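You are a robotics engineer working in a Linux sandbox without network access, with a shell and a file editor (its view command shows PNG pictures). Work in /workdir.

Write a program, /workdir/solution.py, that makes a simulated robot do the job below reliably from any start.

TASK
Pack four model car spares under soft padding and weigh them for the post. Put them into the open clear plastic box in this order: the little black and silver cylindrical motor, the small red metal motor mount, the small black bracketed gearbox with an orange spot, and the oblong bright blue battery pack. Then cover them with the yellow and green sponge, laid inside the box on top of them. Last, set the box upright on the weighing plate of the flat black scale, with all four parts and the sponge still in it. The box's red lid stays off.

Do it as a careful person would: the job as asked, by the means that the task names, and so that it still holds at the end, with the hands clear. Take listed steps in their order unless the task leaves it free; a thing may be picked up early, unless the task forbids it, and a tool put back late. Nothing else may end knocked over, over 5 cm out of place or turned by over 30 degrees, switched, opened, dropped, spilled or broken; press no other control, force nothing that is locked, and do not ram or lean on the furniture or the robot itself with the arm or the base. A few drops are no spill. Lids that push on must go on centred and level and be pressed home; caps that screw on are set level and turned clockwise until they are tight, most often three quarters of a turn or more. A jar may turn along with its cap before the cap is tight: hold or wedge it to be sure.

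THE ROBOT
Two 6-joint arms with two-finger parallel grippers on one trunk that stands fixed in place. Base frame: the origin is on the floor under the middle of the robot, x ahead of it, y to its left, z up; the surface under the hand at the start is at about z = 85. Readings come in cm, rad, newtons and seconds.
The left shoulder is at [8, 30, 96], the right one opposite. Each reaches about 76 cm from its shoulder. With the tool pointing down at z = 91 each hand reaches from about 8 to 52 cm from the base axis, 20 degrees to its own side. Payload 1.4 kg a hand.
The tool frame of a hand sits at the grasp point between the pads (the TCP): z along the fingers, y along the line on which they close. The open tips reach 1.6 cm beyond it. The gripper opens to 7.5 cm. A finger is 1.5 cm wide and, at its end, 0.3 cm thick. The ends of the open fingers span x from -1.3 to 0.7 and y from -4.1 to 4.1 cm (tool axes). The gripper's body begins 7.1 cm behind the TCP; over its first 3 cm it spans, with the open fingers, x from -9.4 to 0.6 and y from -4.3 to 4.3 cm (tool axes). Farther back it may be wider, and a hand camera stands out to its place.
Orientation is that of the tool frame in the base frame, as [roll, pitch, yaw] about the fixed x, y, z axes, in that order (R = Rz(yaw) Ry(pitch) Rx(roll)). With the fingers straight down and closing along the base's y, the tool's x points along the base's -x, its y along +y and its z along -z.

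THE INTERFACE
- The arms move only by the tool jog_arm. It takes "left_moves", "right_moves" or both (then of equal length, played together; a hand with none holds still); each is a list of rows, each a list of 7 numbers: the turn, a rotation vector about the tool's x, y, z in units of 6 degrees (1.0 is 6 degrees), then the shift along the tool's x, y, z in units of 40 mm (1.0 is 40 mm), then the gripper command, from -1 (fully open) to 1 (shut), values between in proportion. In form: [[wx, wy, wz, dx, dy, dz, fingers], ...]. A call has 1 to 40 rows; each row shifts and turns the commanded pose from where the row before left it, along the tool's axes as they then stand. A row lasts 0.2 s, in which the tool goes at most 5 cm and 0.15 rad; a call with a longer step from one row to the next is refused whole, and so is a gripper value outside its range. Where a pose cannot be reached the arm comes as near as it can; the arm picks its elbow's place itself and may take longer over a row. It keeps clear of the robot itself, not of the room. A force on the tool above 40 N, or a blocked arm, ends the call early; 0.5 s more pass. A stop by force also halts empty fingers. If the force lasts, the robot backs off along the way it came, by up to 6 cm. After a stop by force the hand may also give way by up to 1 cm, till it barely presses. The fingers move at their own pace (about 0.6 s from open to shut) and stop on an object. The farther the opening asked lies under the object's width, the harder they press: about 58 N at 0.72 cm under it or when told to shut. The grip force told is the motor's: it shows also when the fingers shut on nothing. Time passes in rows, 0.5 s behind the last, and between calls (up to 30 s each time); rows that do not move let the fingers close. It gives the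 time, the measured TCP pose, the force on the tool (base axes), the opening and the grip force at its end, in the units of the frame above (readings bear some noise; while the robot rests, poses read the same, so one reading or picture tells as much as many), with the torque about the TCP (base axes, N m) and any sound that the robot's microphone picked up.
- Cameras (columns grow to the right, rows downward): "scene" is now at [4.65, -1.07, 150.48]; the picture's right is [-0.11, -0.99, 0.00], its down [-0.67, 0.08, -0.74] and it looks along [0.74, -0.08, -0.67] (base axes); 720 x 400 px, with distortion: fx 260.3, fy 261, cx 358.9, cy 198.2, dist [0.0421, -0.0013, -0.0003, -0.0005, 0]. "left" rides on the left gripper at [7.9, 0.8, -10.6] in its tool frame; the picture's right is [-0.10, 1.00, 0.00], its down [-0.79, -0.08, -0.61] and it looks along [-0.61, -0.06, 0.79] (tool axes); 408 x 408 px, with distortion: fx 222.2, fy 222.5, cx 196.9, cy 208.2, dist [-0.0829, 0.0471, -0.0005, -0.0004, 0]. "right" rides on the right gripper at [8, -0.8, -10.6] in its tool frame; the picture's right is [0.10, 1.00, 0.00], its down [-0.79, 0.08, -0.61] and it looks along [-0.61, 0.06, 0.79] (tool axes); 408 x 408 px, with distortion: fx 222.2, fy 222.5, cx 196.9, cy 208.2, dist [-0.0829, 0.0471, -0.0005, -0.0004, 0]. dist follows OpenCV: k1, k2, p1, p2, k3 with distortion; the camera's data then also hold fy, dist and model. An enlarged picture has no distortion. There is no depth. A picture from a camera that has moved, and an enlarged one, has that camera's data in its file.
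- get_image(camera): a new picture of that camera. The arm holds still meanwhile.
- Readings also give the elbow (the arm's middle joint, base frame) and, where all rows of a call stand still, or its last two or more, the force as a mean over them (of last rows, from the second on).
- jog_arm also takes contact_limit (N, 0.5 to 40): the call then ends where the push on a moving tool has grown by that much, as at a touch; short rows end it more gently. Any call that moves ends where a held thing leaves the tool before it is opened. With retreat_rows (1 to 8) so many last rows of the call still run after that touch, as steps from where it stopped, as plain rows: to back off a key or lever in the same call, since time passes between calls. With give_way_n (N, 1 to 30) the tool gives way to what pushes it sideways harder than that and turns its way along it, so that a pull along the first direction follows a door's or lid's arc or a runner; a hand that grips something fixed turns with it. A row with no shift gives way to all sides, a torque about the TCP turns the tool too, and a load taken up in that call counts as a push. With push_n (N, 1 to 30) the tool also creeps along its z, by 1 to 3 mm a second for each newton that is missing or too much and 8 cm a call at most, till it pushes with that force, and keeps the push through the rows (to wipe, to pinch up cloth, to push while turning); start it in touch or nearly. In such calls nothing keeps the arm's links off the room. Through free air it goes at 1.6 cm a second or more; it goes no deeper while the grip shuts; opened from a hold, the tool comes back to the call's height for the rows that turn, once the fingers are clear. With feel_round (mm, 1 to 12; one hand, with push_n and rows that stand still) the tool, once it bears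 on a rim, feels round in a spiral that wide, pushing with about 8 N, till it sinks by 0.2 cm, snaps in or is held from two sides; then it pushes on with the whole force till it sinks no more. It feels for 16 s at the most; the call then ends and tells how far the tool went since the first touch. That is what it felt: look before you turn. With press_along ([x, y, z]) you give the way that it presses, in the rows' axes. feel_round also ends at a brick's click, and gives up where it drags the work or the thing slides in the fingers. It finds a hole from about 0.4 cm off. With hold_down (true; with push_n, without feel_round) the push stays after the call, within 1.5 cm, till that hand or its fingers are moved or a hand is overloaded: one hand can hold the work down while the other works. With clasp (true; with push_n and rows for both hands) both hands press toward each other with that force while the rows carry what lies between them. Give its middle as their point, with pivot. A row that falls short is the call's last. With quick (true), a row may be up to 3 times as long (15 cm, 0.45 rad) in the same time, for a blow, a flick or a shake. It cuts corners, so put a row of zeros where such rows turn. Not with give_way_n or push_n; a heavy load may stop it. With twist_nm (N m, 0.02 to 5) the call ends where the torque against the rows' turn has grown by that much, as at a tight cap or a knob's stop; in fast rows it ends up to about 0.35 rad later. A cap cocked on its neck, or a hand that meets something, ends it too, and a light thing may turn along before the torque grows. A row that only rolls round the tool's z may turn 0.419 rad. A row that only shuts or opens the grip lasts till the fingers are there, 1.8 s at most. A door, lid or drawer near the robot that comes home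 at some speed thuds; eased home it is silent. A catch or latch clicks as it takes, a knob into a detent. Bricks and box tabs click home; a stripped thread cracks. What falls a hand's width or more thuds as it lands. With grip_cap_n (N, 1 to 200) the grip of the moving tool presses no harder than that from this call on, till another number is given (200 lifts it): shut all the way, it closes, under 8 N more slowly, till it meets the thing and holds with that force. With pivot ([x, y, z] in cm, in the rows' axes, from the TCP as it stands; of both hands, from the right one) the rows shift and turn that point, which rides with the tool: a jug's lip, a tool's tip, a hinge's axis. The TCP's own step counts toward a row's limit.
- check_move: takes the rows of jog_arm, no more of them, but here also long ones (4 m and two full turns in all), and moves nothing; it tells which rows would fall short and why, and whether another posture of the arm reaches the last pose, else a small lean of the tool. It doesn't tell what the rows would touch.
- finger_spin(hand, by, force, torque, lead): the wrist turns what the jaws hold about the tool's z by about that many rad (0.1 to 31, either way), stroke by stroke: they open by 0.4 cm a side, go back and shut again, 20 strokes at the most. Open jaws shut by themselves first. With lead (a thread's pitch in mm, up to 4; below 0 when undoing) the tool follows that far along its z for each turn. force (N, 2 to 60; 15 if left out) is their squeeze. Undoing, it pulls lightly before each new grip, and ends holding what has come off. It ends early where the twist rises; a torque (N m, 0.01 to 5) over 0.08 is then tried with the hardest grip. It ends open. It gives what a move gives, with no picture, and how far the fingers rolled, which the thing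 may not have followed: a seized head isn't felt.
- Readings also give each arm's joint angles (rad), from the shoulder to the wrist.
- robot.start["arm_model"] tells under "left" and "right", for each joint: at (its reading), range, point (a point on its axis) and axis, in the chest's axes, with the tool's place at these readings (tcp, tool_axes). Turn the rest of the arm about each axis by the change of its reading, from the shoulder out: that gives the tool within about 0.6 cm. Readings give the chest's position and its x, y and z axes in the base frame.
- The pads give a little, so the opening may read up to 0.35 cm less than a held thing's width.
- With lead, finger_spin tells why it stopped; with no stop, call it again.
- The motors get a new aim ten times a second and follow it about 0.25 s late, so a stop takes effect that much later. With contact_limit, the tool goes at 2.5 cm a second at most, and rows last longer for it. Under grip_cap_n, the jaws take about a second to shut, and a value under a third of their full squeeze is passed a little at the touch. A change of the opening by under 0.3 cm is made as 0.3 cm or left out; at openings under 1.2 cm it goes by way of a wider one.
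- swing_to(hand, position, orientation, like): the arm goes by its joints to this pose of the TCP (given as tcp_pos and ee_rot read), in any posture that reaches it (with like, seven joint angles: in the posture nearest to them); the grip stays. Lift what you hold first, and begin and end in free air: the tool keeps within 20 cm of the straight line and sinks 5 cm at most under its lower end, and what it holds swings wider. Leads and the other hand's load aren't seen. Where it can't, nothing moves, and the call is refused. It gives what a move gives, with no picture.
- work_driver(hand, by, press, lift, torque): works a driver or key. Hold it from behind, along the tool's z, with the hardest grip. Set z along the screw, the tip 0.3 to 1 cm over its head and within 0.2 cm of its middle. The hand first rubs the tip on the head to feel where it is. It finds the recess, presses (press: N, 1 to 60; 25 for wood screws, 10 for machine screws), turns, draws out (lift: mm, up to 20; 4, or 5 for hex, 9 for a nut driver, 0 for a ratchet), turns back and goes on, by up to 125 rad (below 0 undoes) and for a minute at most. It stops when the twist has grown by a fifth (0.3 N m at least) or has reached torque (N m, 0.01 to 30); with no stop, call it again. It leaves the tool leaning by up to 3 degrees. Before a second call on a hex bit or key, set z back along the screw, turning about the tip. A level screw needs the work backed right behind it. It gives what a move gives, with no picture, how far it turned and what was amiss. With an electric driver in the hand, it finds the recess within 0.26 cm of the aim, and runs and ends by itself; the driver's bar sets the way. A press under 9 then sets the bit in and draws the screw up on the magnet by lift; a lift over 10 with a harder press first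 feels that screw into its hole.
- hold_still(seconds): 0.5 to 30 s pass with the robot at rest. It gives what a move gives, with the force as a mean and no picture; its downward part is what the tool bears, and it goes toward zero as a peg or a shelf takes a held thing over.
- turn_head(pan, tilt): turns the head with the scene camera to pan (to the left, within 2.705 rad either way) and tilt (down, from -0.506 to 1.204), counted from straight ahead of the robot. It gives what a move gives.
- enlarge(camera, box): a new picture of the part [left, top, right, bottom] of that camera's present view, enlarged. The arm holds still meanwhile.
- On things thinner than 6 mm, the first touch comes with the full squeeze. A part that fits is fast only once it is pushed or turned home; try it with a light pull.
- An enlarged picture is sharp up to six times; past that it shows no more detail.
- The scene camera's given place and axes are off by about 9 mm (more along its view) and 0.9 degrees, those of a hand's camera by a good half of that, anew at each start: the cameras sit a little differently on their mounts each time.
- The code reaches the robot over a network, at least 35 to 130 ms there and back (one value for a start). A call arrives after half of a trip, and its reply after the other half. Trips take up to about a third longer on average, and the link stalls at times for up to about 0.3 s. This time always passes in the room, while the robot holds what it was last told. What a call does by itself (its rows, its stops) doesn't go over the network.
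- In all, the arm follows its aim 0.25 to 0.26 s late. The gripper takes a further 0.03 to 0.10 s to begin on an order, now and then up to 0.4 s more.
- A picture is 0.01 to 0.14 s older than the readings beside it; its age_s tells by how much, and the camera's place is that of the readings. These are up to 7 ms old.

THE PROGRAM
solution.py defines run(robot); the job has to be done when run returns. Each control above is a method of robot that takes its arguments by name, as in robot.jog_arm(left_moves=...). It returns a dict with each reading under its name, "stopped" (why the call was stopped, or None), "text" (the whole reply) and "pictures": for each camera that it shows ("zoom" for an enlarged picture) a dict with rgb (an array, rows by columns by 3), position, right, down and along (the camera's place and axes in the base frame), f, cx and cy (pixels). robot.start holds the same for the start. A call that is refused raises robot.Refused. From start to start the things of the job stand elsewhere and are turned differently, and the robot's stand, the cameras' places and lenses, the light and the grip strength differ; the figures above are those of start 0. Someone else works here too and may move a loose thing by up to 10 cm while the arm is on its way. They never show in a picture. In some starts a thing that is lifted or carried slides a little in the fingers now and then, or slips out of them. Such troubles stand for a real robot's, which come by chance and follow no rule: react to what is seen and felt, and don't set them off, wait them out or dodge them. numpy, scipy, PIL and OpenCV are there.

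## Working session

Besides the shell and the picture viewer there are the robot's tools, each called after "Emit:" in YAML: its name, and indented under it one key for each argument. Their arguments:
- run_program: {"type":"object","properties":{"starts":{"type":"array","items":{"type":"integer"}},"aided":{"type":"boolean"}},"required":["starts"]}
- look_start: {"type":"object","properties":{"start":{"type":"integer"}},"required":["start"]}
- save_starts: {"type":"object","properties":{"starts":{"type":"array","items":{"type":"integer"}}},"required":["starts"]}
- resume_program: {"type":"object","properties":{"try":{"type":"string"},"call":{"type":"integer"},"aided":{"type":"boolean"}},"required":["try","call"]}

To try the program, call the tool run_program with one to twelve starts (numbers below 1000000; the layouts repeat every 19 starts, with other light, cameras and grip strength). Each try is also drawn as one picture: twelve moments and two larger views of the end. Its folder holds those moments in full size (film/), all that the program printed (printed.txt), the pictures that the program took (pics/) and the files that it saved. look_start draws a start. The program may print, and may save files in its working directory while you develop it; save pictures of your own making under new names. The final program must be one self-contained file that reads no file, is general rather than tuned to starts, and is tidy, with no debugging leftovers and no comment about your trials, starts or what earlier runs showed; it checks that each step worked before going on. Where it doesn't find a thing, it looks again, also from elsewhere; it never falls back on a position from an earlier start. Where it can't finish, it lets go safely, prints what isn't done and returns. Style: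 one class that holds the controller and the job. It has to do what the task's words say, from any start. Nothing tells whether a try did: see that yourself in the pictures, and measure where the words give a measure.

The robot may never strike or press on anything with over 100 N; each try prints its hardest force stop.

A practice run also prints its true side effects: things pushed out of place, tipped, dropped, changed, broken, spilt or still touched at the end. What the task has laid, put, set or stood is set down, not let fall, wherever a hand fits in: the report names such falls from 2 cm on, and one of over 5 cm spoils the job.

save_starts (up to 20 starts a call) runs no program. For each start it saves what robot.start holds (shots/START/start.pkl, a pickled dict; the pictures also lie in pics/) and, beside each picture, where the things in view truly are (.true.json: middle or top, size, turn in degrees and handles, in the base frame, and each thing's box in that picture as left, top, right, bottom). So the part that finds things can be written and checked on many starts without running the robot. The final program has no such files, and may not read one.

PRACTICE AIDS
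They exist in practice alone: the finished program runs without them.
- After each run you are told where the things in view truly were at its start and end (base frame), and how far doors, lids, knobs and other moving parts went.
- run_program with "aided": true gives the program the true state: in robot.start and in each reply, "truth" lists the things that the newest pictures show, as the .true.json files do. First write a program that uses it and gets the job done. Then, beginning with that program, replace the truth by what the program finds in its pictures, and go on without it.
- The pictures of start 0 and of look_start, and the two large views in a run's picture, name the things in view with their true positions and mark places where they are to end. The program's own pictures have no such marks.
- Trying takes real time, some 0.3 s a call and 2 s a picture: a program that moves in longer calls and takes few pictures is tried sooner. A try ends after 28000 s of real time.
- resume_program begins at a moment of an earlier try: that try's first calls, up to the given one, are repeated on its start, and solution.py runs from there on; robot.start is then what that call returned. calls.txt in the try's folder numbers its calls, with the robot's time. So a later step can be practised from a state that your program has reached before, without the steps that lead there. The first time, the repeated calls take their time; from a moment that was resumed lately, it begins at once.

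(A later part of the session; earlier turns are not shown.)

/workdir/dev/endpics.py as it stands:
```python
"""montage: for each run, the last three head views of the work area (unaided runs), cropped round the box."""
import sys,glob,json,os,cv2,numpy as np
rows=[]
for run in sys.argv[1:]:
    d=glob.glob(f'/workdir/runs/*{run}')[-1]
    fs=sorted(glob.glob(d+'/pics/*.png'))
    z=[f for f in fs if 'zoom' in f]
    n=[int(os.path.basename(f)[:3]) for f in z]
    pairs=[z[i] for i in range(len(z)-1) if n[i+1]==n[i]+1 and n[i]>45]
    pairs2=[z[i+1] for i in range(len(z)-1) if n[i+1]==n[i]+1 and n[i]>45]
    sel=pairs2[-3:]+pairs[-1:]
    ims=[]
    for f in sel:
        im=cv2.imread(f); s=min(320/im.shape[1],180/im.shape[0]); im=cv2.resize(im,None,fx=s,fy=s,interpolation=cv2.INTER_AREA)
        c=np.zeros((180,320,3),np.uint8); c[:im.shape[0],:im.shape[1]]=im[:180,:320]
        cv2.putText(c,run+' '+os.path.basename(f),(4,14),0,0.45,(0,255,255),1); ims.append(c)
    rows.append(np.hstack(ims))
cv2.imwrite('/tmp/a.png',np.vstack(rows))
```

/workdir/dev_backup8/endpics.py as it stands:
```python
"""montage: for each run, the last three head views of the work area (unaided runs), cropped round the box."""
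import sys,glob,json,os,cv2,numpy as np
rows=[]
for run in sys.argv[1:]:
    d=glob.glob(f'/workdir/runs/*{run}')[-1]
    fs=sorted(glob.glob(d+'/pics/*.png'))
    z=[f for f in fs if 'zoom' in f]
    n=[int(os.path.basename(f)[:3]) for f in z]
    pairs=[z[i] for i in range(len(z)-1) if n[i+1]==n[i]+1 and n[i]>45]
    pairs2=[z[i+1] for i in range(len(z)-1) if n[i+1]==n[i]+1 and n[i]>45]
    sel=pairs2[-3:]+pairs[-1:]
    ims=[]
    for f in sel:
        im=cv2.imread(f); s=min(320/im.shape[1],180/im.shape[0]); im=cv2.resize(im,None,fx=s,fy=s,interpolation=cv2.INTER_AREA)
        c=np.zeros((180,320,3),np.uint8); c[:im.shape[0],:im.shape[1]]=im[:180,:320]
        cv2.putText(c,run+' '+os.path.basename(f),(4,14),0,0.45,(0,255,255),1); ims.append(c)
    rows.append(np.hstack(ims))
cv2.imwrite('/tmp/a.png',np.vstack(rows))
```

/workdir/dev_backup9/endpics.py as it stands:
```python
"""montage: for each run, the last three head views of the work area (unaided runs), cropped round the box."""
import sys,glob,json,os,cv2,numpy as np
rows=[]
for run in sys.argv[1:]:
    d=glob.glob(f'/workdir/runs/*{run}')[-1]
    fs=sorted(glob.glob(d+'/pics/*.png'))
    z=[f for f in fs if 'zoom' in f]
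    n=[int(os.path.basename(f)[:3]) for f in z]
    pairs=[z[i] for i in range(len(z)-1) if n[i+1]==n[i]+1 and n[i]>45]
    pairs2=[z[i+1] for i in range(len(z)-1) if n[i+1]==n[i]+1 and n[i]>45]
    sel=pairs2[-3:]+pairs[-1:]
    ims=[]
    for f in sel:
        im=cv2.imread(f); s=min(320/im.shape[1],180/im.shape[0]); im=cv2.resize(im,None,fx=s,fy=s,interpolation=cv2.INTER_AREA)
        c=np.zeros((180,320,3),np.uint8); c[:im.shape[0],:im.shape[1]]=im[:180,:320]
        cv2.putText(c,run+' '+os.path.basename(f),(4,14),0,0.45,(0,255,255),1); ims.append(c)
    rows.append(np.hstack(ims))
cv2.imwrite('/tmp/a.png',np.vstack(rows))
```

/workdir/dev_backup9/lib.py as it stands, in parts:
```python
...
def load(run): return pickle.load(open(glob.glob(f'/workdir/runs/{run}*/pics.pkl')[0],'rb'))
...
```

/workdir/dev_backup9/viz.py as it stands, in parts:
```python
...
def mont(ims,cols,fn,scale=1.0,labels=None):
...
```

View /tmp/a.png

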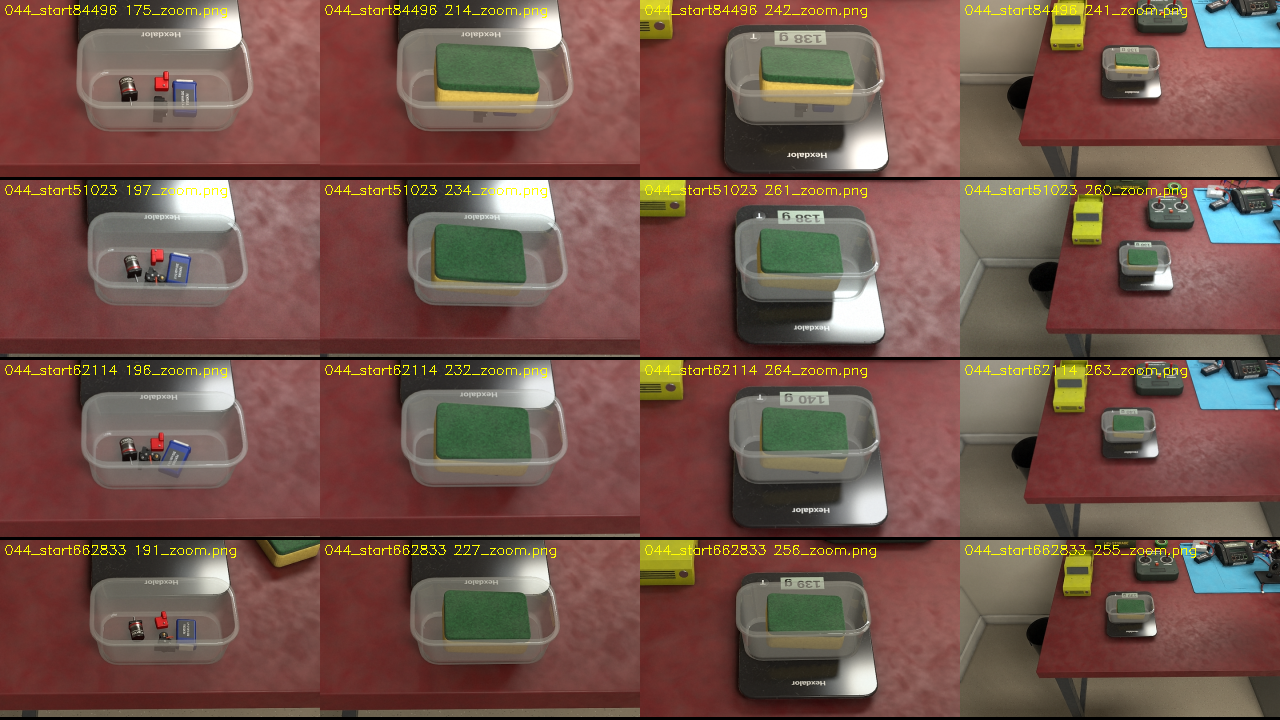

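Emit:
run_program:
  starts: [4000,4004,4010,4016,4003,4006,4019,4023,4007,4009,4038,4042]

```text
start 4000: the program ran to its end; ended at 467 s after 245 calls; force stops 0; side effects: none; picture: runs/045_start4000/film.png
truly, at the start (base frame, cm): brushless motor middle [39.8, 10.4, 85.8], turned 44.0 degrees; food box middle [51.7, -6.3, 88.0], turned -48.0 degrees; motor mount middle [59.8, 17.5, 85.5], turned 120.0 degrees; small bracketed gearbox middle [50.7, 7.8, 85.6], turned -45.0 degrees; small battery pack middle [51.6, 23.2, 85.5], turned 117.0 degrees; sponge middle [74.7, -18.0, 86.6]; scale pan top [66.6, 3.0, 86.8], turned 135.0 degrees; pickup body shell middle [69.6, 35.0, 88.8], turned -45.0 degrees; scale tare button middle [70.1, 14.2, 86.9], slid to -0.0 (shut 0.0, open 0.2); scale middle [67.9, 4.2, 85.9], turned 135.0 degrees
truly, at the end (base frame, cm): brushless motor middle [65.0, 5.7, 88.2], turned 47.0 degrees; food box middle [67.3, 3.7, 89.8], turned -43.0 degrees; motor mount middle [70.4, 1.2, 87.7], turned 45.0 degrees; small bracketed gearbox middle [66.3, 3.9, 87.8], turned -66.0 degrees; small battery pack middle [68.2, 1.2, 87.7], turned 104.0 degrees; sponge middle [68.0, 3.0, 90.4]; scale pan top [66.6, 3.0, 86.8], turned 135.0 degrees
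truly, parts that move: scale tare button slides from 0 (shut) to 2 (open) mm: -0 at the start, -0 to -0 on the way, -0 at the end; throttle stick turns from 0 (shut) to 25 (open) degrees: 0 at the start, 0 to 0 on the way, 0 at the end; radio power switch slides from 0 (shut) to 10 (open) mm: 0 at the start, 0 to 0 on the way, 0 at the end; steering stick turns from 0 (shut) to 25 (open) degrees: -0 at the start, -0 to -0 on the way, -0 at the end; front right wheel turns from 0 (shut) to 360 (open) degrees: -0 at the start, -0 to -0 on the way, -0 at the end

start 4004: the program ran to its end; ended at 504 s after 261 calls; force stops 0; side effects: none; picture: runs/045_start4004/film.png
truly, at the start (base frame, cm): brushless motor middle [43.3, 12.7, 85.8], turned 22.0 degrees; food box middle [54.7, -9.1, 88.0], turned -53.0 degrees; motor mount middle [53.9, 22.7, 85.5], turned -35.0 degrees; small bracketed gearbox middle [47.1, 8.3, 85.6], turned 28.0 degrees; small battery pack middle [47.7, 16.3, 85.5], turned -166.0 degrees; sponge middle [76.7, -24.9, 86.6]; scale pan top [66.6, 3.0, 86.8], turned 135.0 degrees; pickup body shell middle [69.6, 35.0, 88.8], turned -45.0 degrees; scale tare button middle [70.1, 14.2, 86.9], slid to -0.0 (shut 0.0, open 0.2); scale middle [67.9, 4.2, 85.9], turned 135.0 degrees
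truly, at the end (base frame, cm): brushless motor middle [64.1, 5.5, 88.0], turned 41.0 degrees; food box middle [66.8, 2.8, 89.8], turned -41.0 degrees; motor mount middle [68.4, 3.7, 87.7], turned -155.0 degrees; small bracketed gearbox middle [64.7, 2.0, 87.8], turned 61.0 degrees; small battery pack middle [67.4, 1.5, 87.7], turned 154.0 degrees; sponge middle [66.6, 3.0, 90.1]; scale pan top [66.6, 3.0, 86.8], turned 135.0 degrees
truly, parts that move: scale tare button slides from 0 (shut) to 2 (open) mm: -0 at the start, -0 to -0 on the way, -0 at the end; throttle stick turns from 0 (shut) to 25 (open) degrees: 0 at the start, 0 to 0 on the way, 0 at the end; radio power switch slides from 0 (shut) to 10 (open) mm: 0 at the start, 0 to 0 on the way, 0 at the end; front right wheel turns from 0 (shut) to 360 (open) degrees: -0 at the start, -0 to -0 on the way, -0 at the end; steering tie rod turns from 0 (shut) to 30 (open) degrees: -0 at the start, -0 to -0 on the way, -0 at the end; left steering knuckle turns from 0 (shut) to 28 (open) degrees: 0 at the start, 0 to 0 on the way, 0 at the end; steering stick turns from 0 (shut) to 25 (open) degrees: -0 at the start, -0 to -0 on the way, -0 at the end

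start 4010: the program ran to its end; ended at 367 s after 216 calls; force stops 0; side effects: none; picture: runs/045_start4010/film.png
truly, at the start (base frame, cm): brushless motor middle [49.7, 31.8, 85.8], turned 88.0 degrees; food box middle [51.8, 6.4, 88.0], turned -89.0 degrees; motor mount middle [68.2, 17.6, 85.5], turned 68.0 degrees; small bracketed gearbox middle [62.7, 18.4, 85.6], turned -153.0 degrees; small battery pack middle [58.1, 31.3, 85.5], turned -63.0 degrees; sponge middle [59.7, -24.6, 86.6]; scale pan top [69.2, 5.0, 86.8], turned 90.0 degrees
truly, at the end (base frame, cm): brushless motor middle [68.0, 8.9, 88.0], turned 99.0 degrees; food box middle [67.6, 5.4, 89.8], turned -92.0 degrees; small bracketed gearbox middle [66.8, 5.6, 87.8], turned -100.0 degrees; small battery pack middle [67.7, 3.1, 87.7], turned -5.0 degrees; sponge middle [67.5, 6.4, 90.2]; scale pan top [69.2, 5.0, 86.8], turned 90.0 degrees
truly, parts that move: scale tare button slides from 0 (shut) to 2 (open) mm: -0 at the start, -0 to -0 on the way, -0 at the end; front right wheel turns from 0 (shut) to 360 (open) degrees: -0 at the start, -0 to -0 on the way, -0 at the end; front left wheel turns from 0 (shut) to 360 (open) degrees: -0 at the start, -0 to -0 on the way, -0 at the end; battery strap turns from 0 (shut) to 180 (open) degrees: 180 at the start, 180 to 180 on the way, 180 at the end; steering tie rod turns from 0 (shut) to 30 (open) degrees: -0 at the start, -0 to -0 on the way, -0 at the end; left steering knuckle turns from 0 (shut) to 28 (open) degrees: 0 at the start, 0 to 0 on the way, 0 at the end; radio power switch slides from 0 (shut) to 10 (open) mm: 0 at the start, 0 to 0 on the way, 0 at the end; steering stick turns from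 0 (shut) to 25 (open) degrees: -0 at the start, -0 to -0 on the way, -0 at the end

start 4016: the program ran to its end; ended at 363 s after 202 calls; force stops 0; side effects: none; picture: runs/045_start4016/film.png
truly, at the start (base frame, cm): brushless motor middle [39.0, 5.5, 85.8], turned 114.0 degrees; food box middle [42.2, -9.9, 88.0], turned -96.0 degrees; motor mount middle [52.6, 3.0, 85.5], turned 70.0 degrees; small bracketed gearbox middle [62.9, 2.8, 85.6], turned 93.0 degrees; small battery pack middle [43.7, 2.3, 85.5], turned -69.0 degrees; sponge middle [45.3, -25.7, 86.6]; scale pan top [59.2, -10.0, 86.8], turned 90.0 degrees; scale middle [61.0, -10.0, 85.9], turned 90.0 degrees
truly, at the end (base frame, cm): brushless motor middle [59.7, -6.1, 88.0], turned 97.0 degrees; food box middle [59.3, -9.5, 89.8], turned -89.0 degrees; motor mount middle [60.9, -9.4, 87.7], turned 92.0 degrees; small bracketed gearbox middle [58.8, -8.7, 87.8], turned 93.0 degrees; small battery pack middle [59.7, -12.1, 87.7], turned -13.0 degrees; sponge middle [59.3, -9.2, 90.2]; scale pan top [59.2, -10.0, 86.8], turned 90.0 degrees
truly, parts that move: scale tare button slides from 0 (shut) to 2 (open) mm: -0 at the start, -0 to -0 on the way, -0 at the end; throttle stick turns from 0 (shut) to 25 (open) degrees: 0 at the start, 0 to 0 on the way, 0 at the end; front right wheel turns from 0 (shut) to 360 (open) degrees: -0 at the start, -0 to -0 on the way, -0 at the end; battery strap turns from 0 (shut) to 180 (open) degrees: 180 at the start, 180 to 180 on the way, 180 at the end; front left wheel turns from 0 (shut) to 360 (open) degrees: -0 at the start, -0 to -0 on the way, -0 at the end; radio power switch slides from 0 (shut) to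 10 (open) mm: 0 at the start, 0 to 0 on the way, 0 at the end; steering stick turns from 0 (shut) to 25 (open) degrees: -0 at the start, -0 to -0 on the way, -0 at the end

start 4003: the program ran to its end; ended at 360 s after 219 calls; force stops 0; side effects: none; picture: runs/045_start4003/film.png
truly, at the start (base frame, cm): brushless motor middle [44.8, 23.9, 85.8], turned -103.0 degrees; food box middle [42.7, -10.8, 88.0], turned -93.0 degrees; motor mount middle [58.1, 19.7, 85.5], turned 138.0 degrees; small bracketed gearbox middle [65.7, 20.3, 85.6], turned 31.0 degrees; small battery pack middle [49.3, 14.3, 85.5], turned -32.0 degrees; sponge middle [46.6, -26.8, 86.6]; scale pan top [59.2, -5.0, 86.8], turned 90.0 degrees; scale middle [61.0, -5.0, 85.9], turned 90.0 degrees; scale tare button middle [69.6, 0.5, 86.9], slid to -0.0 (shut 0.0, open 0.2); front right wheel middle [73.1, -58.0, 96.6], turned to -0.0 degrees (shut 0.0, open 360.0); light kit lead middle [74.3, -58.5, 85.9], turned -90.0 degrees
truly, at the end (base frame, cm): brushless motor middle [59.5, -1.3, 88.0], turned -84.0 degrees; food box middle [59.2, -4.9, 89.8], turned -90.0 degrees; motor mount middle [61.6, -4.9, 87.7], turned 89.0 degrees; small bracketed gearbox middle [59.6, -3.4, 87.8], turned 59.0 degrees; small battery pack middle [59.3, -6.9, 87.7], turned -8.0 degrees; sponge middle [59.4, -4.3, 90.1]; scale pan top [59.2, -5.0, 86.8], turned 90.0 degrees
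truly, parts that move: scale tare button slides from 0 (shut) to 2 (open) mm: -0 at the start, -0 to -0 on the way, -0 at the end; front right wheel turns from 0 (shut) to 360 (open) degrees: -0 at the start, -0 to -0 on the way, -0 at the end; throttle stick turns from 0 (shut) to 25 (open) degrees: 0 at the start, 0 to 0 on the way, 0 at the end; radio power switch slides from 0 (shut) to 10 (open) mm: 0 at the start, 0 to 0 on the way, 0 at the end; front left wheel turns from 0 (shut) to 360 (open) degrees: -0 at the start, -0 to -0 on the way, -0 at the end; battery strap turns from 0 (shut) to 180 (open) degrees: 180 at the start, 180 to 180 on the way, 180 at the end; steering tie rod turns from 0 (shut) to 30 (open) degrees: -0 at the start, -0 to -0 on the way, -0 at the end; left steering knuckle turns from 0 (shut) to 28 (open) degrees: 0 at the start, 0 to 0 on the way, 0 at the end

start 4006: the program ran to its end; ended at 398 s after 218 calls; force stops 0; side effects: none; picture: runs/045_start4006/film.png
truly, at the start (base frame, cm): brushless motor middle [48.8, 12.0, 85.8], turned -67.0 degrees; food box middle [42.5, -10.7, 88.0], turned -81.0 degrees; motor mount middle [53.5, 1.1, 85.5], turned -20.0 degrees; small bracketed gearbox middle [55.3, 9.0, 85.6], turned 105.0 degrees; small battery pack middle [40.0, 10.4, 85.5], turned -92.0 degrees; sponge middle [57.9, -34.0, 86.6]; scale pan top [59.2, -10.0, 86.8], turned 90.0 degrees; scale middle [61.0, -10.0, 85.9], turned 90.0 degrees; scale tare button middle [69.6, -4.5, 86.9], slid to -0.0 (shut 0.0, open 0.2)
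truly, at the end (base frame, cm): brushless motor middle [59.3, -6.7, 88.0], turned -99.0 degrees; food box middle [59.1, -9.8, 89.8], turned -90.0 degrees; motor mount middle [61.4, -9.5, 87.7], turned -89.0 degrees; small bracketed gearbox middle [58.4, -9.8, 87.8], turned 101.0 degrees; sponge middle [59.1, -10.1, 90.1]; scale pan top [59.2, -10.0, 86.8], turned 90.0 degrees
truly, parts that move: scale tare button slides from 0 (shut) to 2 (open) mm: -0 at the start, -0 to -0 on the way, -0 at the end; front right wheel turns from 0 (shut) to 360 (open) degrees: -0 at the start, -0 to -0 on the way, -0 at the end; radio power switch slides from 0 (shut) to 10 (open) mm: 0 at the start, 0 to 0 on the way, 0 at the end; steering tie rod turns from 0 (shut) to 30 (open) degrees: -0 at the start, -0 to -0 on the way, -0 at the end; front left wheel turns from 0 (shut) to 360 (open) degrees: -0 at the start, -0 to -0 on the way, -0 at the end; battery strap turns from 0 (shut) to 180 (open) degrees: 180 at the start, 180 to 180 on the way, 180 at the end; throttle stick turns from 0 (shut) to 25 (open) degrees: 0 at the start, 0 to 0 on the way, 0 at the end; steering stick turns from 0 (shut) to 25 (open) degrees: -0 at the start, -0 to -0 on the way, -0 at the end

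start 4019: the program ran to its end; ended at 547 s after 274 calls; force stops 0; side effects: none; picture: runs/045_start4019/film.png
truly, at the start (base frame, cm): brushless motor middle [39.8, 10.4, 85.8], turned 44.0 degrees; food box middle [51.7, -6.3, 88.0], turned -48.0 degrees; motor mount middle [59.8, 17.5, 85.5], turned 120.0 degrees; small bracketed gearbox middle [50.7, 7.8, 85.6], turned -45.0 degrees; small battery pack middle [51.6, 23.2, 85.5], turned 117.0 degrees; sponge middle [74.7, -18.0, 86.6]; scale pan top [66.6, 3.0, 86.8], turned 135.0 degrees; pickup body shell middle [69.6, 35.0, 88.8], turned -45.0 degrees; scale middle [67.9, 4.2, 85.9], turned 135.0 degrees
truly, at the end (base frame, cm): brushless motor middle [63.2, 4.9, 88.0], turned 115.0 degrees; food box middle [67.0, 3.6, 89.8], turned 21.0 degrees; motor mount middle [66.7, 6.3, 87.7], turned 113.0 degrees; small battery pack middle [69.0, 5.5, 87.7], turned -129.0 degrees; sponge middle [67.2, 3.6, 90.0]
truly, parts that move: scale tare button slides from 0 (shut) to 2 (open) mm: -0 at the start, -0 to -0 on the way, -0 at the end; throttle stick turns from 0 (shut) to 25 (open) degrees: 0 at the start, 0 to 0 on the way, 0 at the end; radio power switch slides from 0 (shut) to 10 (open) mm: 0 at the start, 0 to 0 on the way, 0 at the end; steering stick turns from 0 (shut) to 25 (open) degrees: -0 at the start, -0 to -0 on the way, -0 at the end; front right wheel turns from 0 (shut) to 360 (open) degrees: -0 at the start, -0 to -0 on the way, -0 at the end

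start 4023: the program ran to its end; ended at 545 s after 281 calls; force stops 0; side effects: none; picture: runs/045_start4023/film.png
truly, at the start (base frame, cm): brushless motor middle [43.3, 12.7, 85.8], turned 22.0 degrees; food box middle [54.7, -9.1, 88.0], turned -53.0 degrees; motor mount middle [53.9, 22.7, 85.5], turned -35.0 degrees; small bracketed gearbox middle [47.1, 8.3, 85.6], turned 28.0 degrees; small battery pack middle [47.7, 16.3, 85.5], turned -166.0 degrees; sponge middle [76.7, -24.9, 86.6]; scale pan top [66.6, 3.0, 86.8], turned 135.0 degrees; pickup body shell middle [69.6, 35.0, 88.8], turned -45.0 degrees; scale tare button middle [70.1, 14.2, 86.9], slid to -0.0 (shut 0.0, open 0.2); scale middle [67.9, 4.2, 85.9], turned 135.0 degrees
truly, at the end (base frame, cm): brushless motor middle [67.1, 5.9, 88.0], turned -6.0 degrees; food box middle [66.2, 3.1, 89.8], turned -98.0 degrees; small bracketed gearbox middle [64.2, 3.4, 87.8], turned 10.0 degrees; sponge middle [66.1, 2.9, 90.1]
truly, parts that move: scale tare button slides from 0 (shut) to 2 (open) mm: -0 at the start, -0 to -0 on the way, -0 at the end; throttle stick turns from 0 (shut) to 25 (open) degrees: 0 at the start, 0 to 0 on the way, 0 at the end; radio power switch slides from 0 (shut) to 10 (open) mm: 0 at the start, 0 to 0 on the way, 0 at the end; front right wheel turns from 0 (shut) to 360 (open) degrees: -0 at the start, -0 to -0 on the way, -0 at the end; steering tie rod turns from 0 (shut) to 30 (open) degrees: -0 at the start, -0 to -0 on the way, -0 at the end; left steering knuckle turns from 0 (shut) to 28 (open) degrees: 0 at the start, 0 to 0 on the way, 0 at the end; front left wheel turns from 0 (shut) to 360 (open) degrees: -0 at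 the start, -0 to -0 on the way, -0 at the end; steering stick turns from 0 (shut) to 25 (open) degrees: -0 at the start, -0 to -0 on the way, -0 at the end

start 4007: the program ran to its end; ended at 353 s after 206 calls; force stops 0; side effects: none; picture: runs/045_start4007/film.png
truly, at the start (base frame, cm): brushless motor middle [46.4, 8.4, 85.8], turned -74.0 degrees; food box middle [43.5, -6.7, 88.0], turned 90.0 degrees; motor mount middle [53.2, 6.7, 85.5], turned 178.0 degrees; small bracketed gearbox middle [63.1, 12.4, 85.6], turned 101.0 degrees; small battery pack middle [41.9, 16.9, 85.5], turned -99.0 degrees; sponge middle [52.3, -27.2, 86.6]; scale pan top [59.2, -5.0, 86.8], turned 90.0 degrees; scale middle [61.0, -5.0, 85.9], turned 90.0 degrees; scale tare button middle [69.6, 0.5, 86.9], slid to -0.0 (shut 0.0, open 0.2); front right wheel middle [73.1, -58.0, 96.6], turned to -0.0 degrees (shut 0.0, open 360.0); light kit lead middle [74.3, -58.5, 85.9], turned -90.0 degrees
truly, at the end (base frame, cm): brushless motor middle [59.2, -1.6, 88.0], turned -81.0 degrees; food box middle [59.1, -4.8, 89.8], turned 90.0 degrees; motor mount middle [60.8, -4.8, 87.7], turned -89.0 degrees; small bracketed gearbox middle [58.0, -3.8, 87.8], turned 100.0 degrees; small battery pack middle [59.1, -6.9, 87.7], turned -5.0 degrees; sponge middle [59.1, -4.4, 90.2]; scale pan top [59.2, -5.0, 86.8], turned 90.0 degrees
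truly, parts that move: scale tare button slides from 0 (shut) to 2 (open) mm: -0 at the start, -0 to -0 on the way, -0 at the end; front right wheel turns from 0 (shut) to 360 (open) degrees: -0 at the start, -0 to -0 on the way, -0 at the end; throttle stick turns from 0 (shut) to 25 (open) degrees: 0 at the start, 0 to 0 on the way, 0 at the end; front left wheel turns from 0 (shut) to 360 (open) degrees: -0 at the start, -0 to -0 on the way, -0 at the end; battery strap turns from 0 (shut) to 180 (open) degrees: 180 at the start, 180 to 180 on the way, 180 at the end; steering tie rod turns from 0 (shut) to 30 (open) degrees: -0 at the start, -0 to -0 on the way, -0 at the end; left steering knuckle turns from 0 (shut) to 28 (open) degrees: 0 at the start, 0 to 0 on the way, 0 at the end; radio power switch slides from 0 (shut) to 10 (open) mm: 0 at the start, 0 to 0 on the way, 0 at the end

start 4009: the program ran to its end; ended at 369 s after 209 calls; force stops 0; side effects: none; picture: runs/045_start4009/film.png
truly, at the start (base frame, cm): brushless motor middle [39.8, 16.2, 85.8], turned 22.0 degrees; food box middle [45.0, 0.0, 88.0], turned -90.0 degrees; motor mount middle [50.1, 17.5, 85.5], turned -106.0 degrees; small bracketed gearbox middle [66.3, 19.0, 85.6], turned -36.0 degrees; small battery pack middle [61.4, 25.8, 85.5], turned -133.0 degrees; sponge middle [49.2, -14.7, 86.6]; scale pan top [59.2, 0.0, 86.8], turned 90.0 degrees; scale middle [61.0, 0.0, 85.9], turned 90.0 degrees; scale tare button middle [69.6, 5.5, 86.9], slid to -0.0 (shut 0.0, open 0.2); front right wheel middle [73.1, -53.0, 96.6], turned to -0.0 degrees (shut 0.0, open 360.0)
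truly, at the end (base frame, cm): food box middle [59.5, -0.2, 89.8], turned -90.0 degrees; small bracketed gearbox middle [57.8, 0.2, 87.8], turned -4.0 degrees; small battery pack middle [59.5, -2.6, 87.7], turned 171.0 degrees; sponge middle [59.8, 0.0, 90.2]; scale pan top [59.2, 0.0, 86.8], turned 90.0 degrees
truly, parts that move: scale tare button slides from 0 (shut) to 2 (open) mm: -0 at the start, -0 to -0 on the way, -0 at the end; front right wheel turns from 0 (shut) to 360 (open) degrees: -0 at the start, -0 to -0 on the way, -0 at the end; throttle stick turns from 0 (shut) to 25 (open) degrees: 0 at the start, 0 to 0 on the way, 0 at the end; radio power switch slides from 0 (shut) to 10 (open) mm: 0 at the start, 0 to 0 on the way, 0 at the end; battery strap turns from 0 (shut) to 180 (open) degrees: 180 at the start, 180 to 180 on the way, 180 at the end; front left wheel turns from 0 (shut) to 360 (open) degrees: -0 at the start, -0 to -0 on the way, -0 at the end; steering tie rod turns from 0 (shut) to 30 (open) degrees: -0 at the start, -0 to -0 on the way, -0 at the end; steering stick turns from 0 (shut) to 25 (open) degrees: -0 at the start, -0 to -0 on the way, -0 at the end

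start 4038: the program ran to its end; ended at 483 s after 258 calls; force stops 0; side effects: none; picture: runs/045_start4038/film.png
truly, at the start (base frame, cm): brushless motor middle [39.8, 10.4, 85.8], turned 44.0 degrees; food box middle [51.7, -6.3, 88.0], turned -48.0 degrees; motor mount middle [59.8, 17.5, 85.5], turned 120.0 degrees; small bracketed gearbox middle [50.7, 7.8, 85.6], turned -45.0 degrees; small battery pack middle [51.6, 23.2, 85.5], turned 117.0 degrees; sponge middle [74.7, -18.0, 86.6]; scale pan top [66.6, 3.0, 86.8], turned 135.0 degrees; pickup body shell middle [69.6, 35.0, 88.8], turned -45.0 degrees; scale tare button middle [70.1, 14.2, 86.9], slid to -0.0 (shut 0.0, open 0.2); scale middle [67.9, 4.2, 85.9], turned 135.0 degrees
truly, at the end (base frame, cm): brushless motor middle [64.2, 0.8, 88.0], turned 138.0 degrees; food box middle [66.5, 2.8, 89.8], turned 48.0 degrees; motor mount middle [64.8, 3.2, 87.7], turned 146.0 degrees; small battery pack middle [66.9, 4.3, 87.7], turned 146.0 degrees; sponge middle [66.6, 3.2, 90.1]
truly, parts that move: scale tare button slides from 0 (shut) to 2 (open) mm: -0 at the start, -0 to -0 on the way, -0 at the end; throttle stick turns from 0 (shut) to 25 (open) degrees: 0 at the start, 0 to 0 on the way, 0 at the end; radio power switch slides from 0 (shut) to 10 (open) mm: 0 at the start, 0 to 0 on the way, 0 at the end; steering stick turns from 0 (shut) to 25 (open) degrees: -0 at the start, -0 to -0 on the way, -0 at the end; front right wheel turns from 0 (shut) to 360 (open) degrees: -0 at the start, -0 to -0 on the way, -0 at the end

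start 4042: the program ran to its end; ended at 631 s after 304 calls; force stops 0; side effects: none; picture: runs/045_start4042/film.png
truly, at the start (base frame, cm): brushless motor middle [43.3, 12.7, 85.8], turned 22.0 degrees; food box middle [54.7, -9.1, 88.0], turned -53.0 degrees; motor mount middle [53.9, 22.7, 85.5], turned -35.0 degrees; small bracketed gearbox middle [47.1, 8.3, 85.6], turned 28.0 degrees; small battery pack middle [47.7, 16.3, 85.5], turned -166.0 degrees; sponge middle [76.7, -24.9, 86.6]; scale pan top [66.6, 3.0, 86.8], turned 135.0 degrees; pickup body shell middle [69.6, 35.0, 88.8], turned -45.0 degrees; scale tare button middle [70.1, 14.2, 86.9], slid to -0.0 (shut 0.0, open 0.2); scale middle [67.9, 4.2, 85.9], turned 135.0 degrees
truly, at the end (base frame, cm): brushless motor middle [66.9, 6.0, 88.0], turned -6.0 degrees; food box middle [66.8, 2.8, 89.8], turned -96.0 degrees; small bracketed gearbox middle [65.1, 4.6, 87.8], turned -70.0 degrees; small battery pack middle [66.0, 1.5, 87.7], turned 97.0 degrees; sponge middle [66.9, 3.3, 90.2]; scale pan top [66.6, 3.0, 86.8], turned 135.0 degrees
truly, parts that move: scale tare button slides from 0 (shut) to 2 (open) mm: -0 at the start, -0 to -0 on the way, -0 at the end; throttle stick turns from 0 (shut) to 25 (open) degrees: 0 at the start, 0 to 0 on the way, 0 at the end; radio power switch slides from 0 (shut) to 10 (open) mm: 0 at the start, 0 to 0 on the way, 0 at the end; front right wheel turns from 0 (shut) to 360 (open) degrees: -0 at the start, -0 to -0 on the way, -0 at the end; steering tie rod turns from 0 (shut) to 30 (open) degrees: -0 at the start, -0 to -0 on the way, -0 at the end; left steering knuckle turns from 0 (shut) to 28 (open)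 degrees: 0 at the start, 0 to 0 on the way, 0 at the end; front left wheel turns from 0 (shut) to 360 (open) degrees: -0 at the start, -0 to -0 on the way, -0 at the end; steering stick turns from 0 (shut) to 25 (open) degrees: -0 at the start, -0 to -0 on the way, -0 at the end
```

```bash
cd /workdir/dev; cat ../runs/045_*/printed.txt; python endpics.py 045_start4000 045_start4010 045_start4006 045_start4019 045_start4023 045_start4009 045_start4038 045_start4042
```

```text
(no output)
```

View /tmp/a.png

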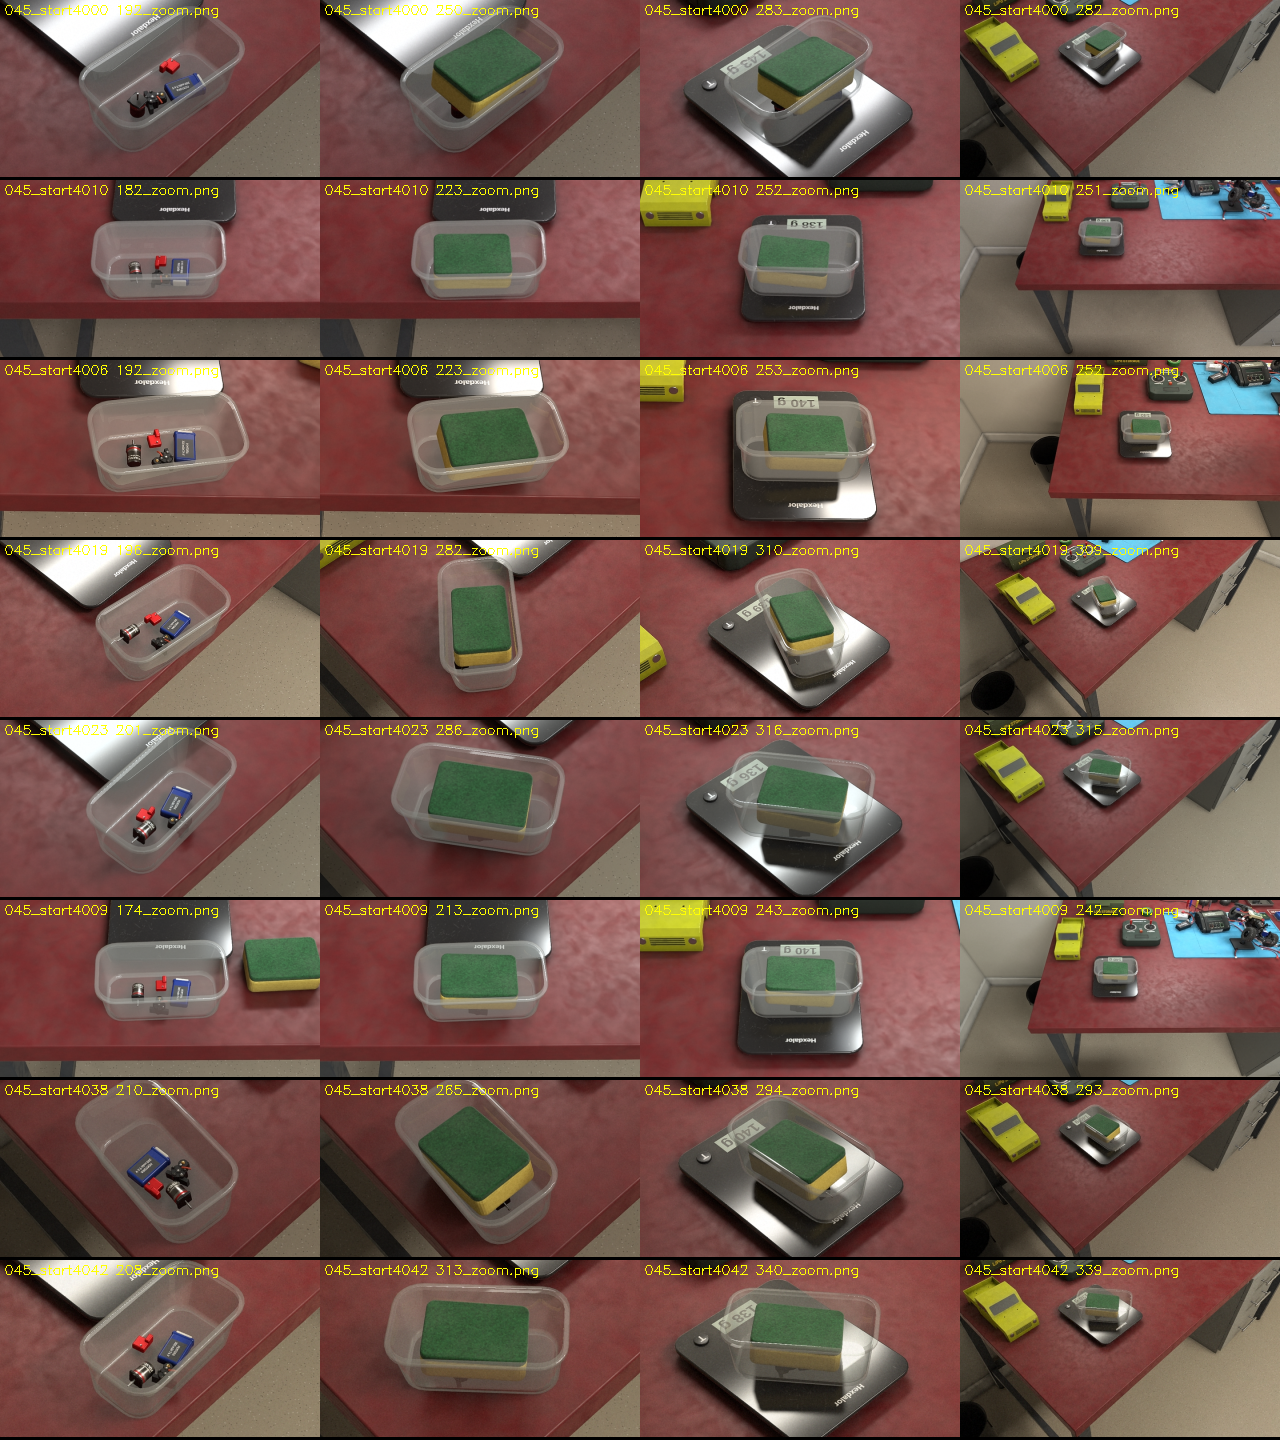

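```bash
cd /workdir/dev; cat > t48.py <<'EOF'
import glob,json,os
for r in sorted(glob.glob('/workdir/runs/04[345]_*')):
    s=''
    for f in sorted(glob.glob(r+'/pics/*.json')):
        b=os.path.basename(f)
        if int(b[:3])<14: continue
        j=json.load(open(f))
        if 'zoom' in b: s+=' |' if j['f']<700 else ('' if j['f']>1900 else 'z')
        else: s+=b[4].upper()
    print(os.path.basename(r)[9:].rjust(7), s.count('|'), s)
EOF
python t48.py
```

```text
   3013 7 LLRR |LL |zLL |zLLL |zLL |zRR |zRRz |z
   3014 8 LLRR |LL |zLL |zL |LL |zLL |zRR |zRRz |z
   3015 8 LLRR |LL |zL |LL |zLL |zLL |zRR |zRRz |z
   3017 8 LLRR |LL |zLL |zL |LL |zLL |zRR |zRRz |z
   3018 7 LLRR |zzzzRRR |zRR |zLL |zRR |zRRR |zRRz |z
   3019 7 LLRR |LL |zLL |zLL |zLL |zRR |zRRz |z
   3020 7 LLRR |LL |zLL |zLL |zLL |zRR |zRRz |z
   3021 7 LLRR |LL |zLL |zLLL |zLL |zRR |zLLz |z
   3022 7 LLRR |LL |zLL |zLL |zLL |zRRR |zLLz |z
   3026 7 LLRR |LL |zLL |zLL |zLL |zRR |zRRz |z
   3031 10 LLRR |L |RR |zLL |zRR |RRR |zLL |zR |RR |zLLz |z
   3035 13 LLRR |RR |L |LL |zLL |zL |LL |L |zLL |zR |RR |RRR |zLLz |z
 106878 7 LLRR |LL |zLL |zLL |zLL |zRR |zRRz |z
 218069 7 LLRR |LL |zLL |zLL |zLL |zRR |zRRz |z
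 329260 8 LLRR |LL |zRR |zLL |zL |LL |zRR |zRRz |z
 440451 7 LLRR |LL |zLL |zLL |zLL |zRR |zRRz |z
  51023 8 LLRR |LL |zLL |zL |LL |zLL |zRR |zRRz |z
 551642 7 LLRR |LL |zLL |zLL |zLL |zRR |zRRz |z
  62114 8 LLRR |LL |zLL |zLL |zL |LL |zRR |zRRz |z
 662833 8 LLRR |L |LL |zLL |zLL |zLL |zRR |zRRz |z
  73305 7 LLRR |LL |zLL |zLL |zLL |zRR |zRRz |z
 774024 7 LLRR |LL |zLL |zLL |zLL |zRR |zRRz |z
  84496 7 LLRR |LL |zLL |zLL |zLL |zRR |zRRz |z
  95687 7 LLRR |LL |zLL |zLL |zLL |zRR |zRRz |z
   4000 9 LLRR |L |RR |zLL |zLL |zLL |zR |RR |zRRz |z
   4003 7 LLRR |zzzzLL |zLL |zLL |zLL |zRR |zRRz |z
   4004 10 LLRR |RR |LL |zLL |zLL |L |zLL |zR |RRR |zRRz |z
   4006 8 LLRR |R |LL |zRR |zLL |zRR |zRR |zRRz |z
   4007 7 LLRR |LL |zLL |zLL |zLL |zRR |zRRz |z
   4009 7 LLRR |LL |zLL |zLLL |zLL |zRR |zLLz |z
   4010 7 LLRR |LL |zLLL |zLL |zLL |zRRR |zLLz |z
   4016 7 LLRR |RR |zLL |zLLL |zLL |zRR |zRRz |z
   4019 10 LLRR |LL |zLL |zRR |RR |zLL |zR |RR |RR |zLLz |z
   4023 11  |LLRR |RR |LL |zLL |zLL |zLL |zR |LL |RRR |zLLz |z
   4038 9 LLRR |LL |zLL |zRR |LLL |zLL |zR |RRR |zLLz |z
   4042 12 LLRR |RR |LL |zLL |zLL |L |zLL |zR |LL |LL |RRR |zLLz |z
```

```bash
cd /workdir/dev; cat > t49.py <<'EOF'
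import glob,json,os,cv2,numpy as np
from viz import mont
ims=[];lab=[]
for run,k in (('043_start3014',2),('043_start3015',1),('044_start51023',2),('045_start4000',0)):
    fs=[f for f in sorted(glob.glob(f'/workdir/runs/{run}/pics/*.json')) if int(os.path.basename(f)[:3])>=14]
    sv=[i for i,f in enumerate(fs) if 'zoom' in f and json.load(open(f))['f']<700]
    a,b=sv[k],sv[k+1]
    hand=[f for f in fs[a:b] if 'zoom' not in f][0]
    for f in (fs[a],hand,fs[b]):
        im=cv2.imread(f[:-5]+'.png')[...,::-1]
        if 'zoom' in f: im=im[40:340,100:500]
        else: im=im[:300,4:404]
        ims.append(np.ascontiguousarray(im)); lab.append(run[9:]+' '+os.path.basename(f)[:-5])
    n=int(os.path.basename(fs[a])[:3]),int(os.path.basename(fs[b])[:3]); print(run,n)
mont(ims,3,'/tmp/a.png',labels=lab)
EOF
python t49.py
```

```text
043_start3014 (97, 115)
043_start3015 (73, 95)
044_start51023 (105, 122)
045_start4000 (32, 57)
```

View /tmp/a.png

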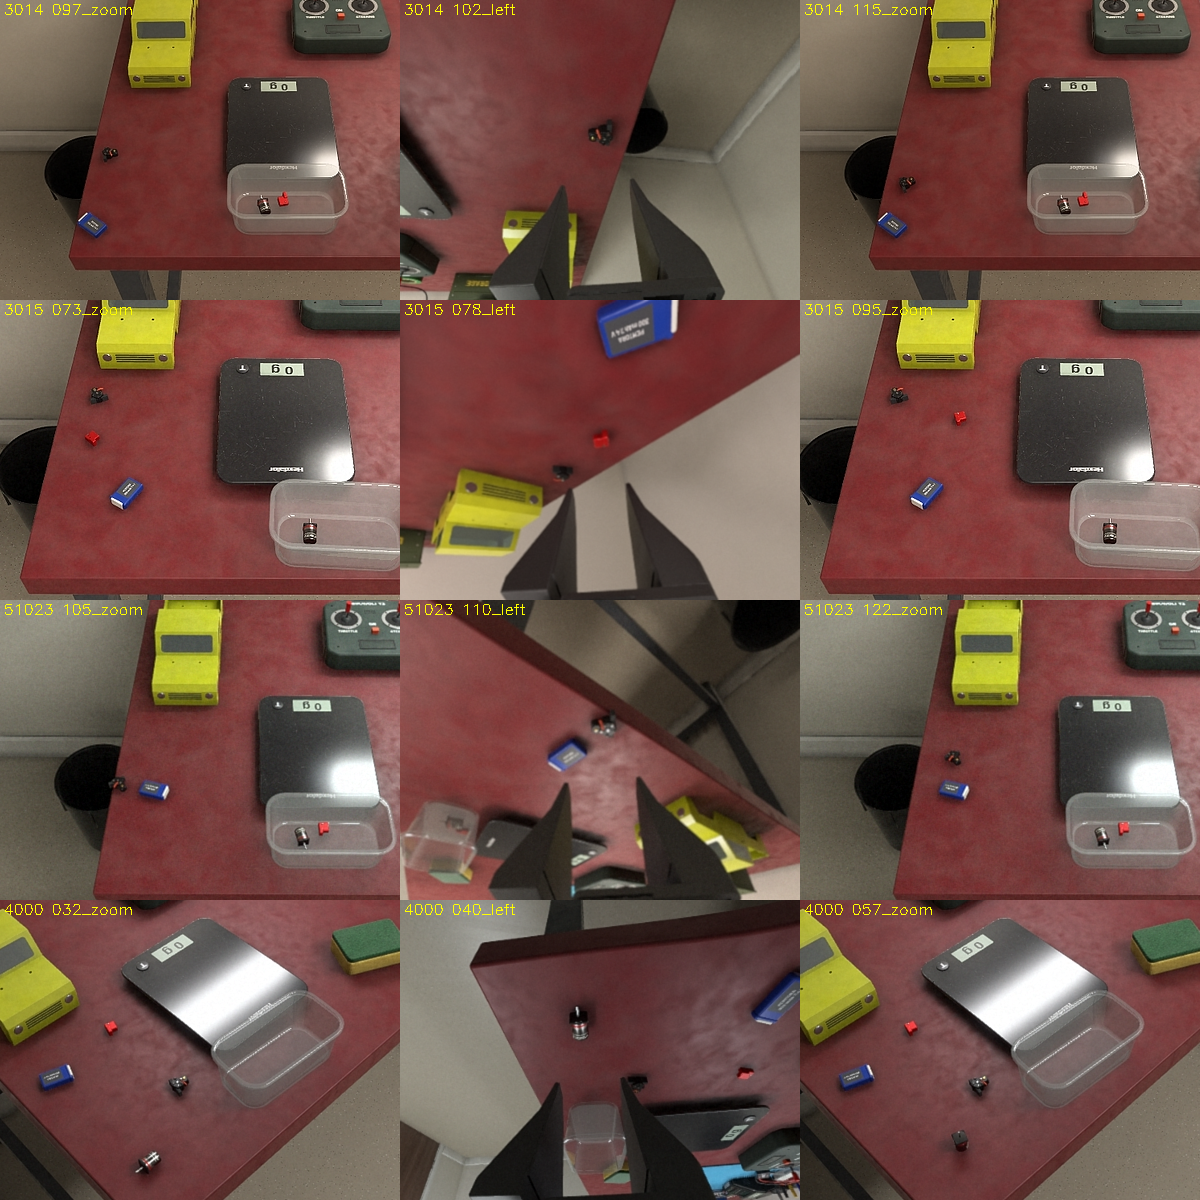

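```bash
cd /workdir; cmp solution.py runs/045_start4042/solution.py && cmp solution.py runs/043_start3013/solution.py && echo "same as tried"; wc -l solution.py; awk 'length>120' solution.py | wc -l; grep -nE "open\(|pickle|truth|aided|print\(|TODO|debug|start [0-9]" solution.py; grep -c "^class " solution.py; grep -n "  # " solution.py | cut -c1-150
```

```text
same as tried
1609 solution.py
0
1604:            print(f"Not done: {', '.join(dict.fromkeys(steps))} ({trouble}).")
1
71:SPONGE_TOP, PERCHED_TOP = 5.0, 8.0  # over the foot of the box, as it lies on the parts or on the rim
72:PLATE_OFFSET, DISPLAY_OFFSET = -1.8, 8.6  # along the scale's x axis
481:        if "motor" in names:  # close the gaps, and drop the thin strips along edges
546:    top = view.known & paint(view, [view.table + TABLE_THICKNESS * UP])  # without the faces under its edges
554:SHOULDER = np.array([6.0, 30.0, 96.0])  # on the left arm's upright axis
823:    if name in PARTS:  # beside the other parts, with its whole underside; on top of them only as a last resort
1045:        self.sponge_sunk = False  # whether it has been seen or felt to lie under the rim
1047:    # ---- moving
1139:    # ---- seeing
1368:    # ---- handling
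1424:            if hand.matched and not matched:  # the hand's first sighting was off by what has now been corrected
1504:        for fall in (1.1, 1.4, 1.8):  # how far over its place it may be held up
```

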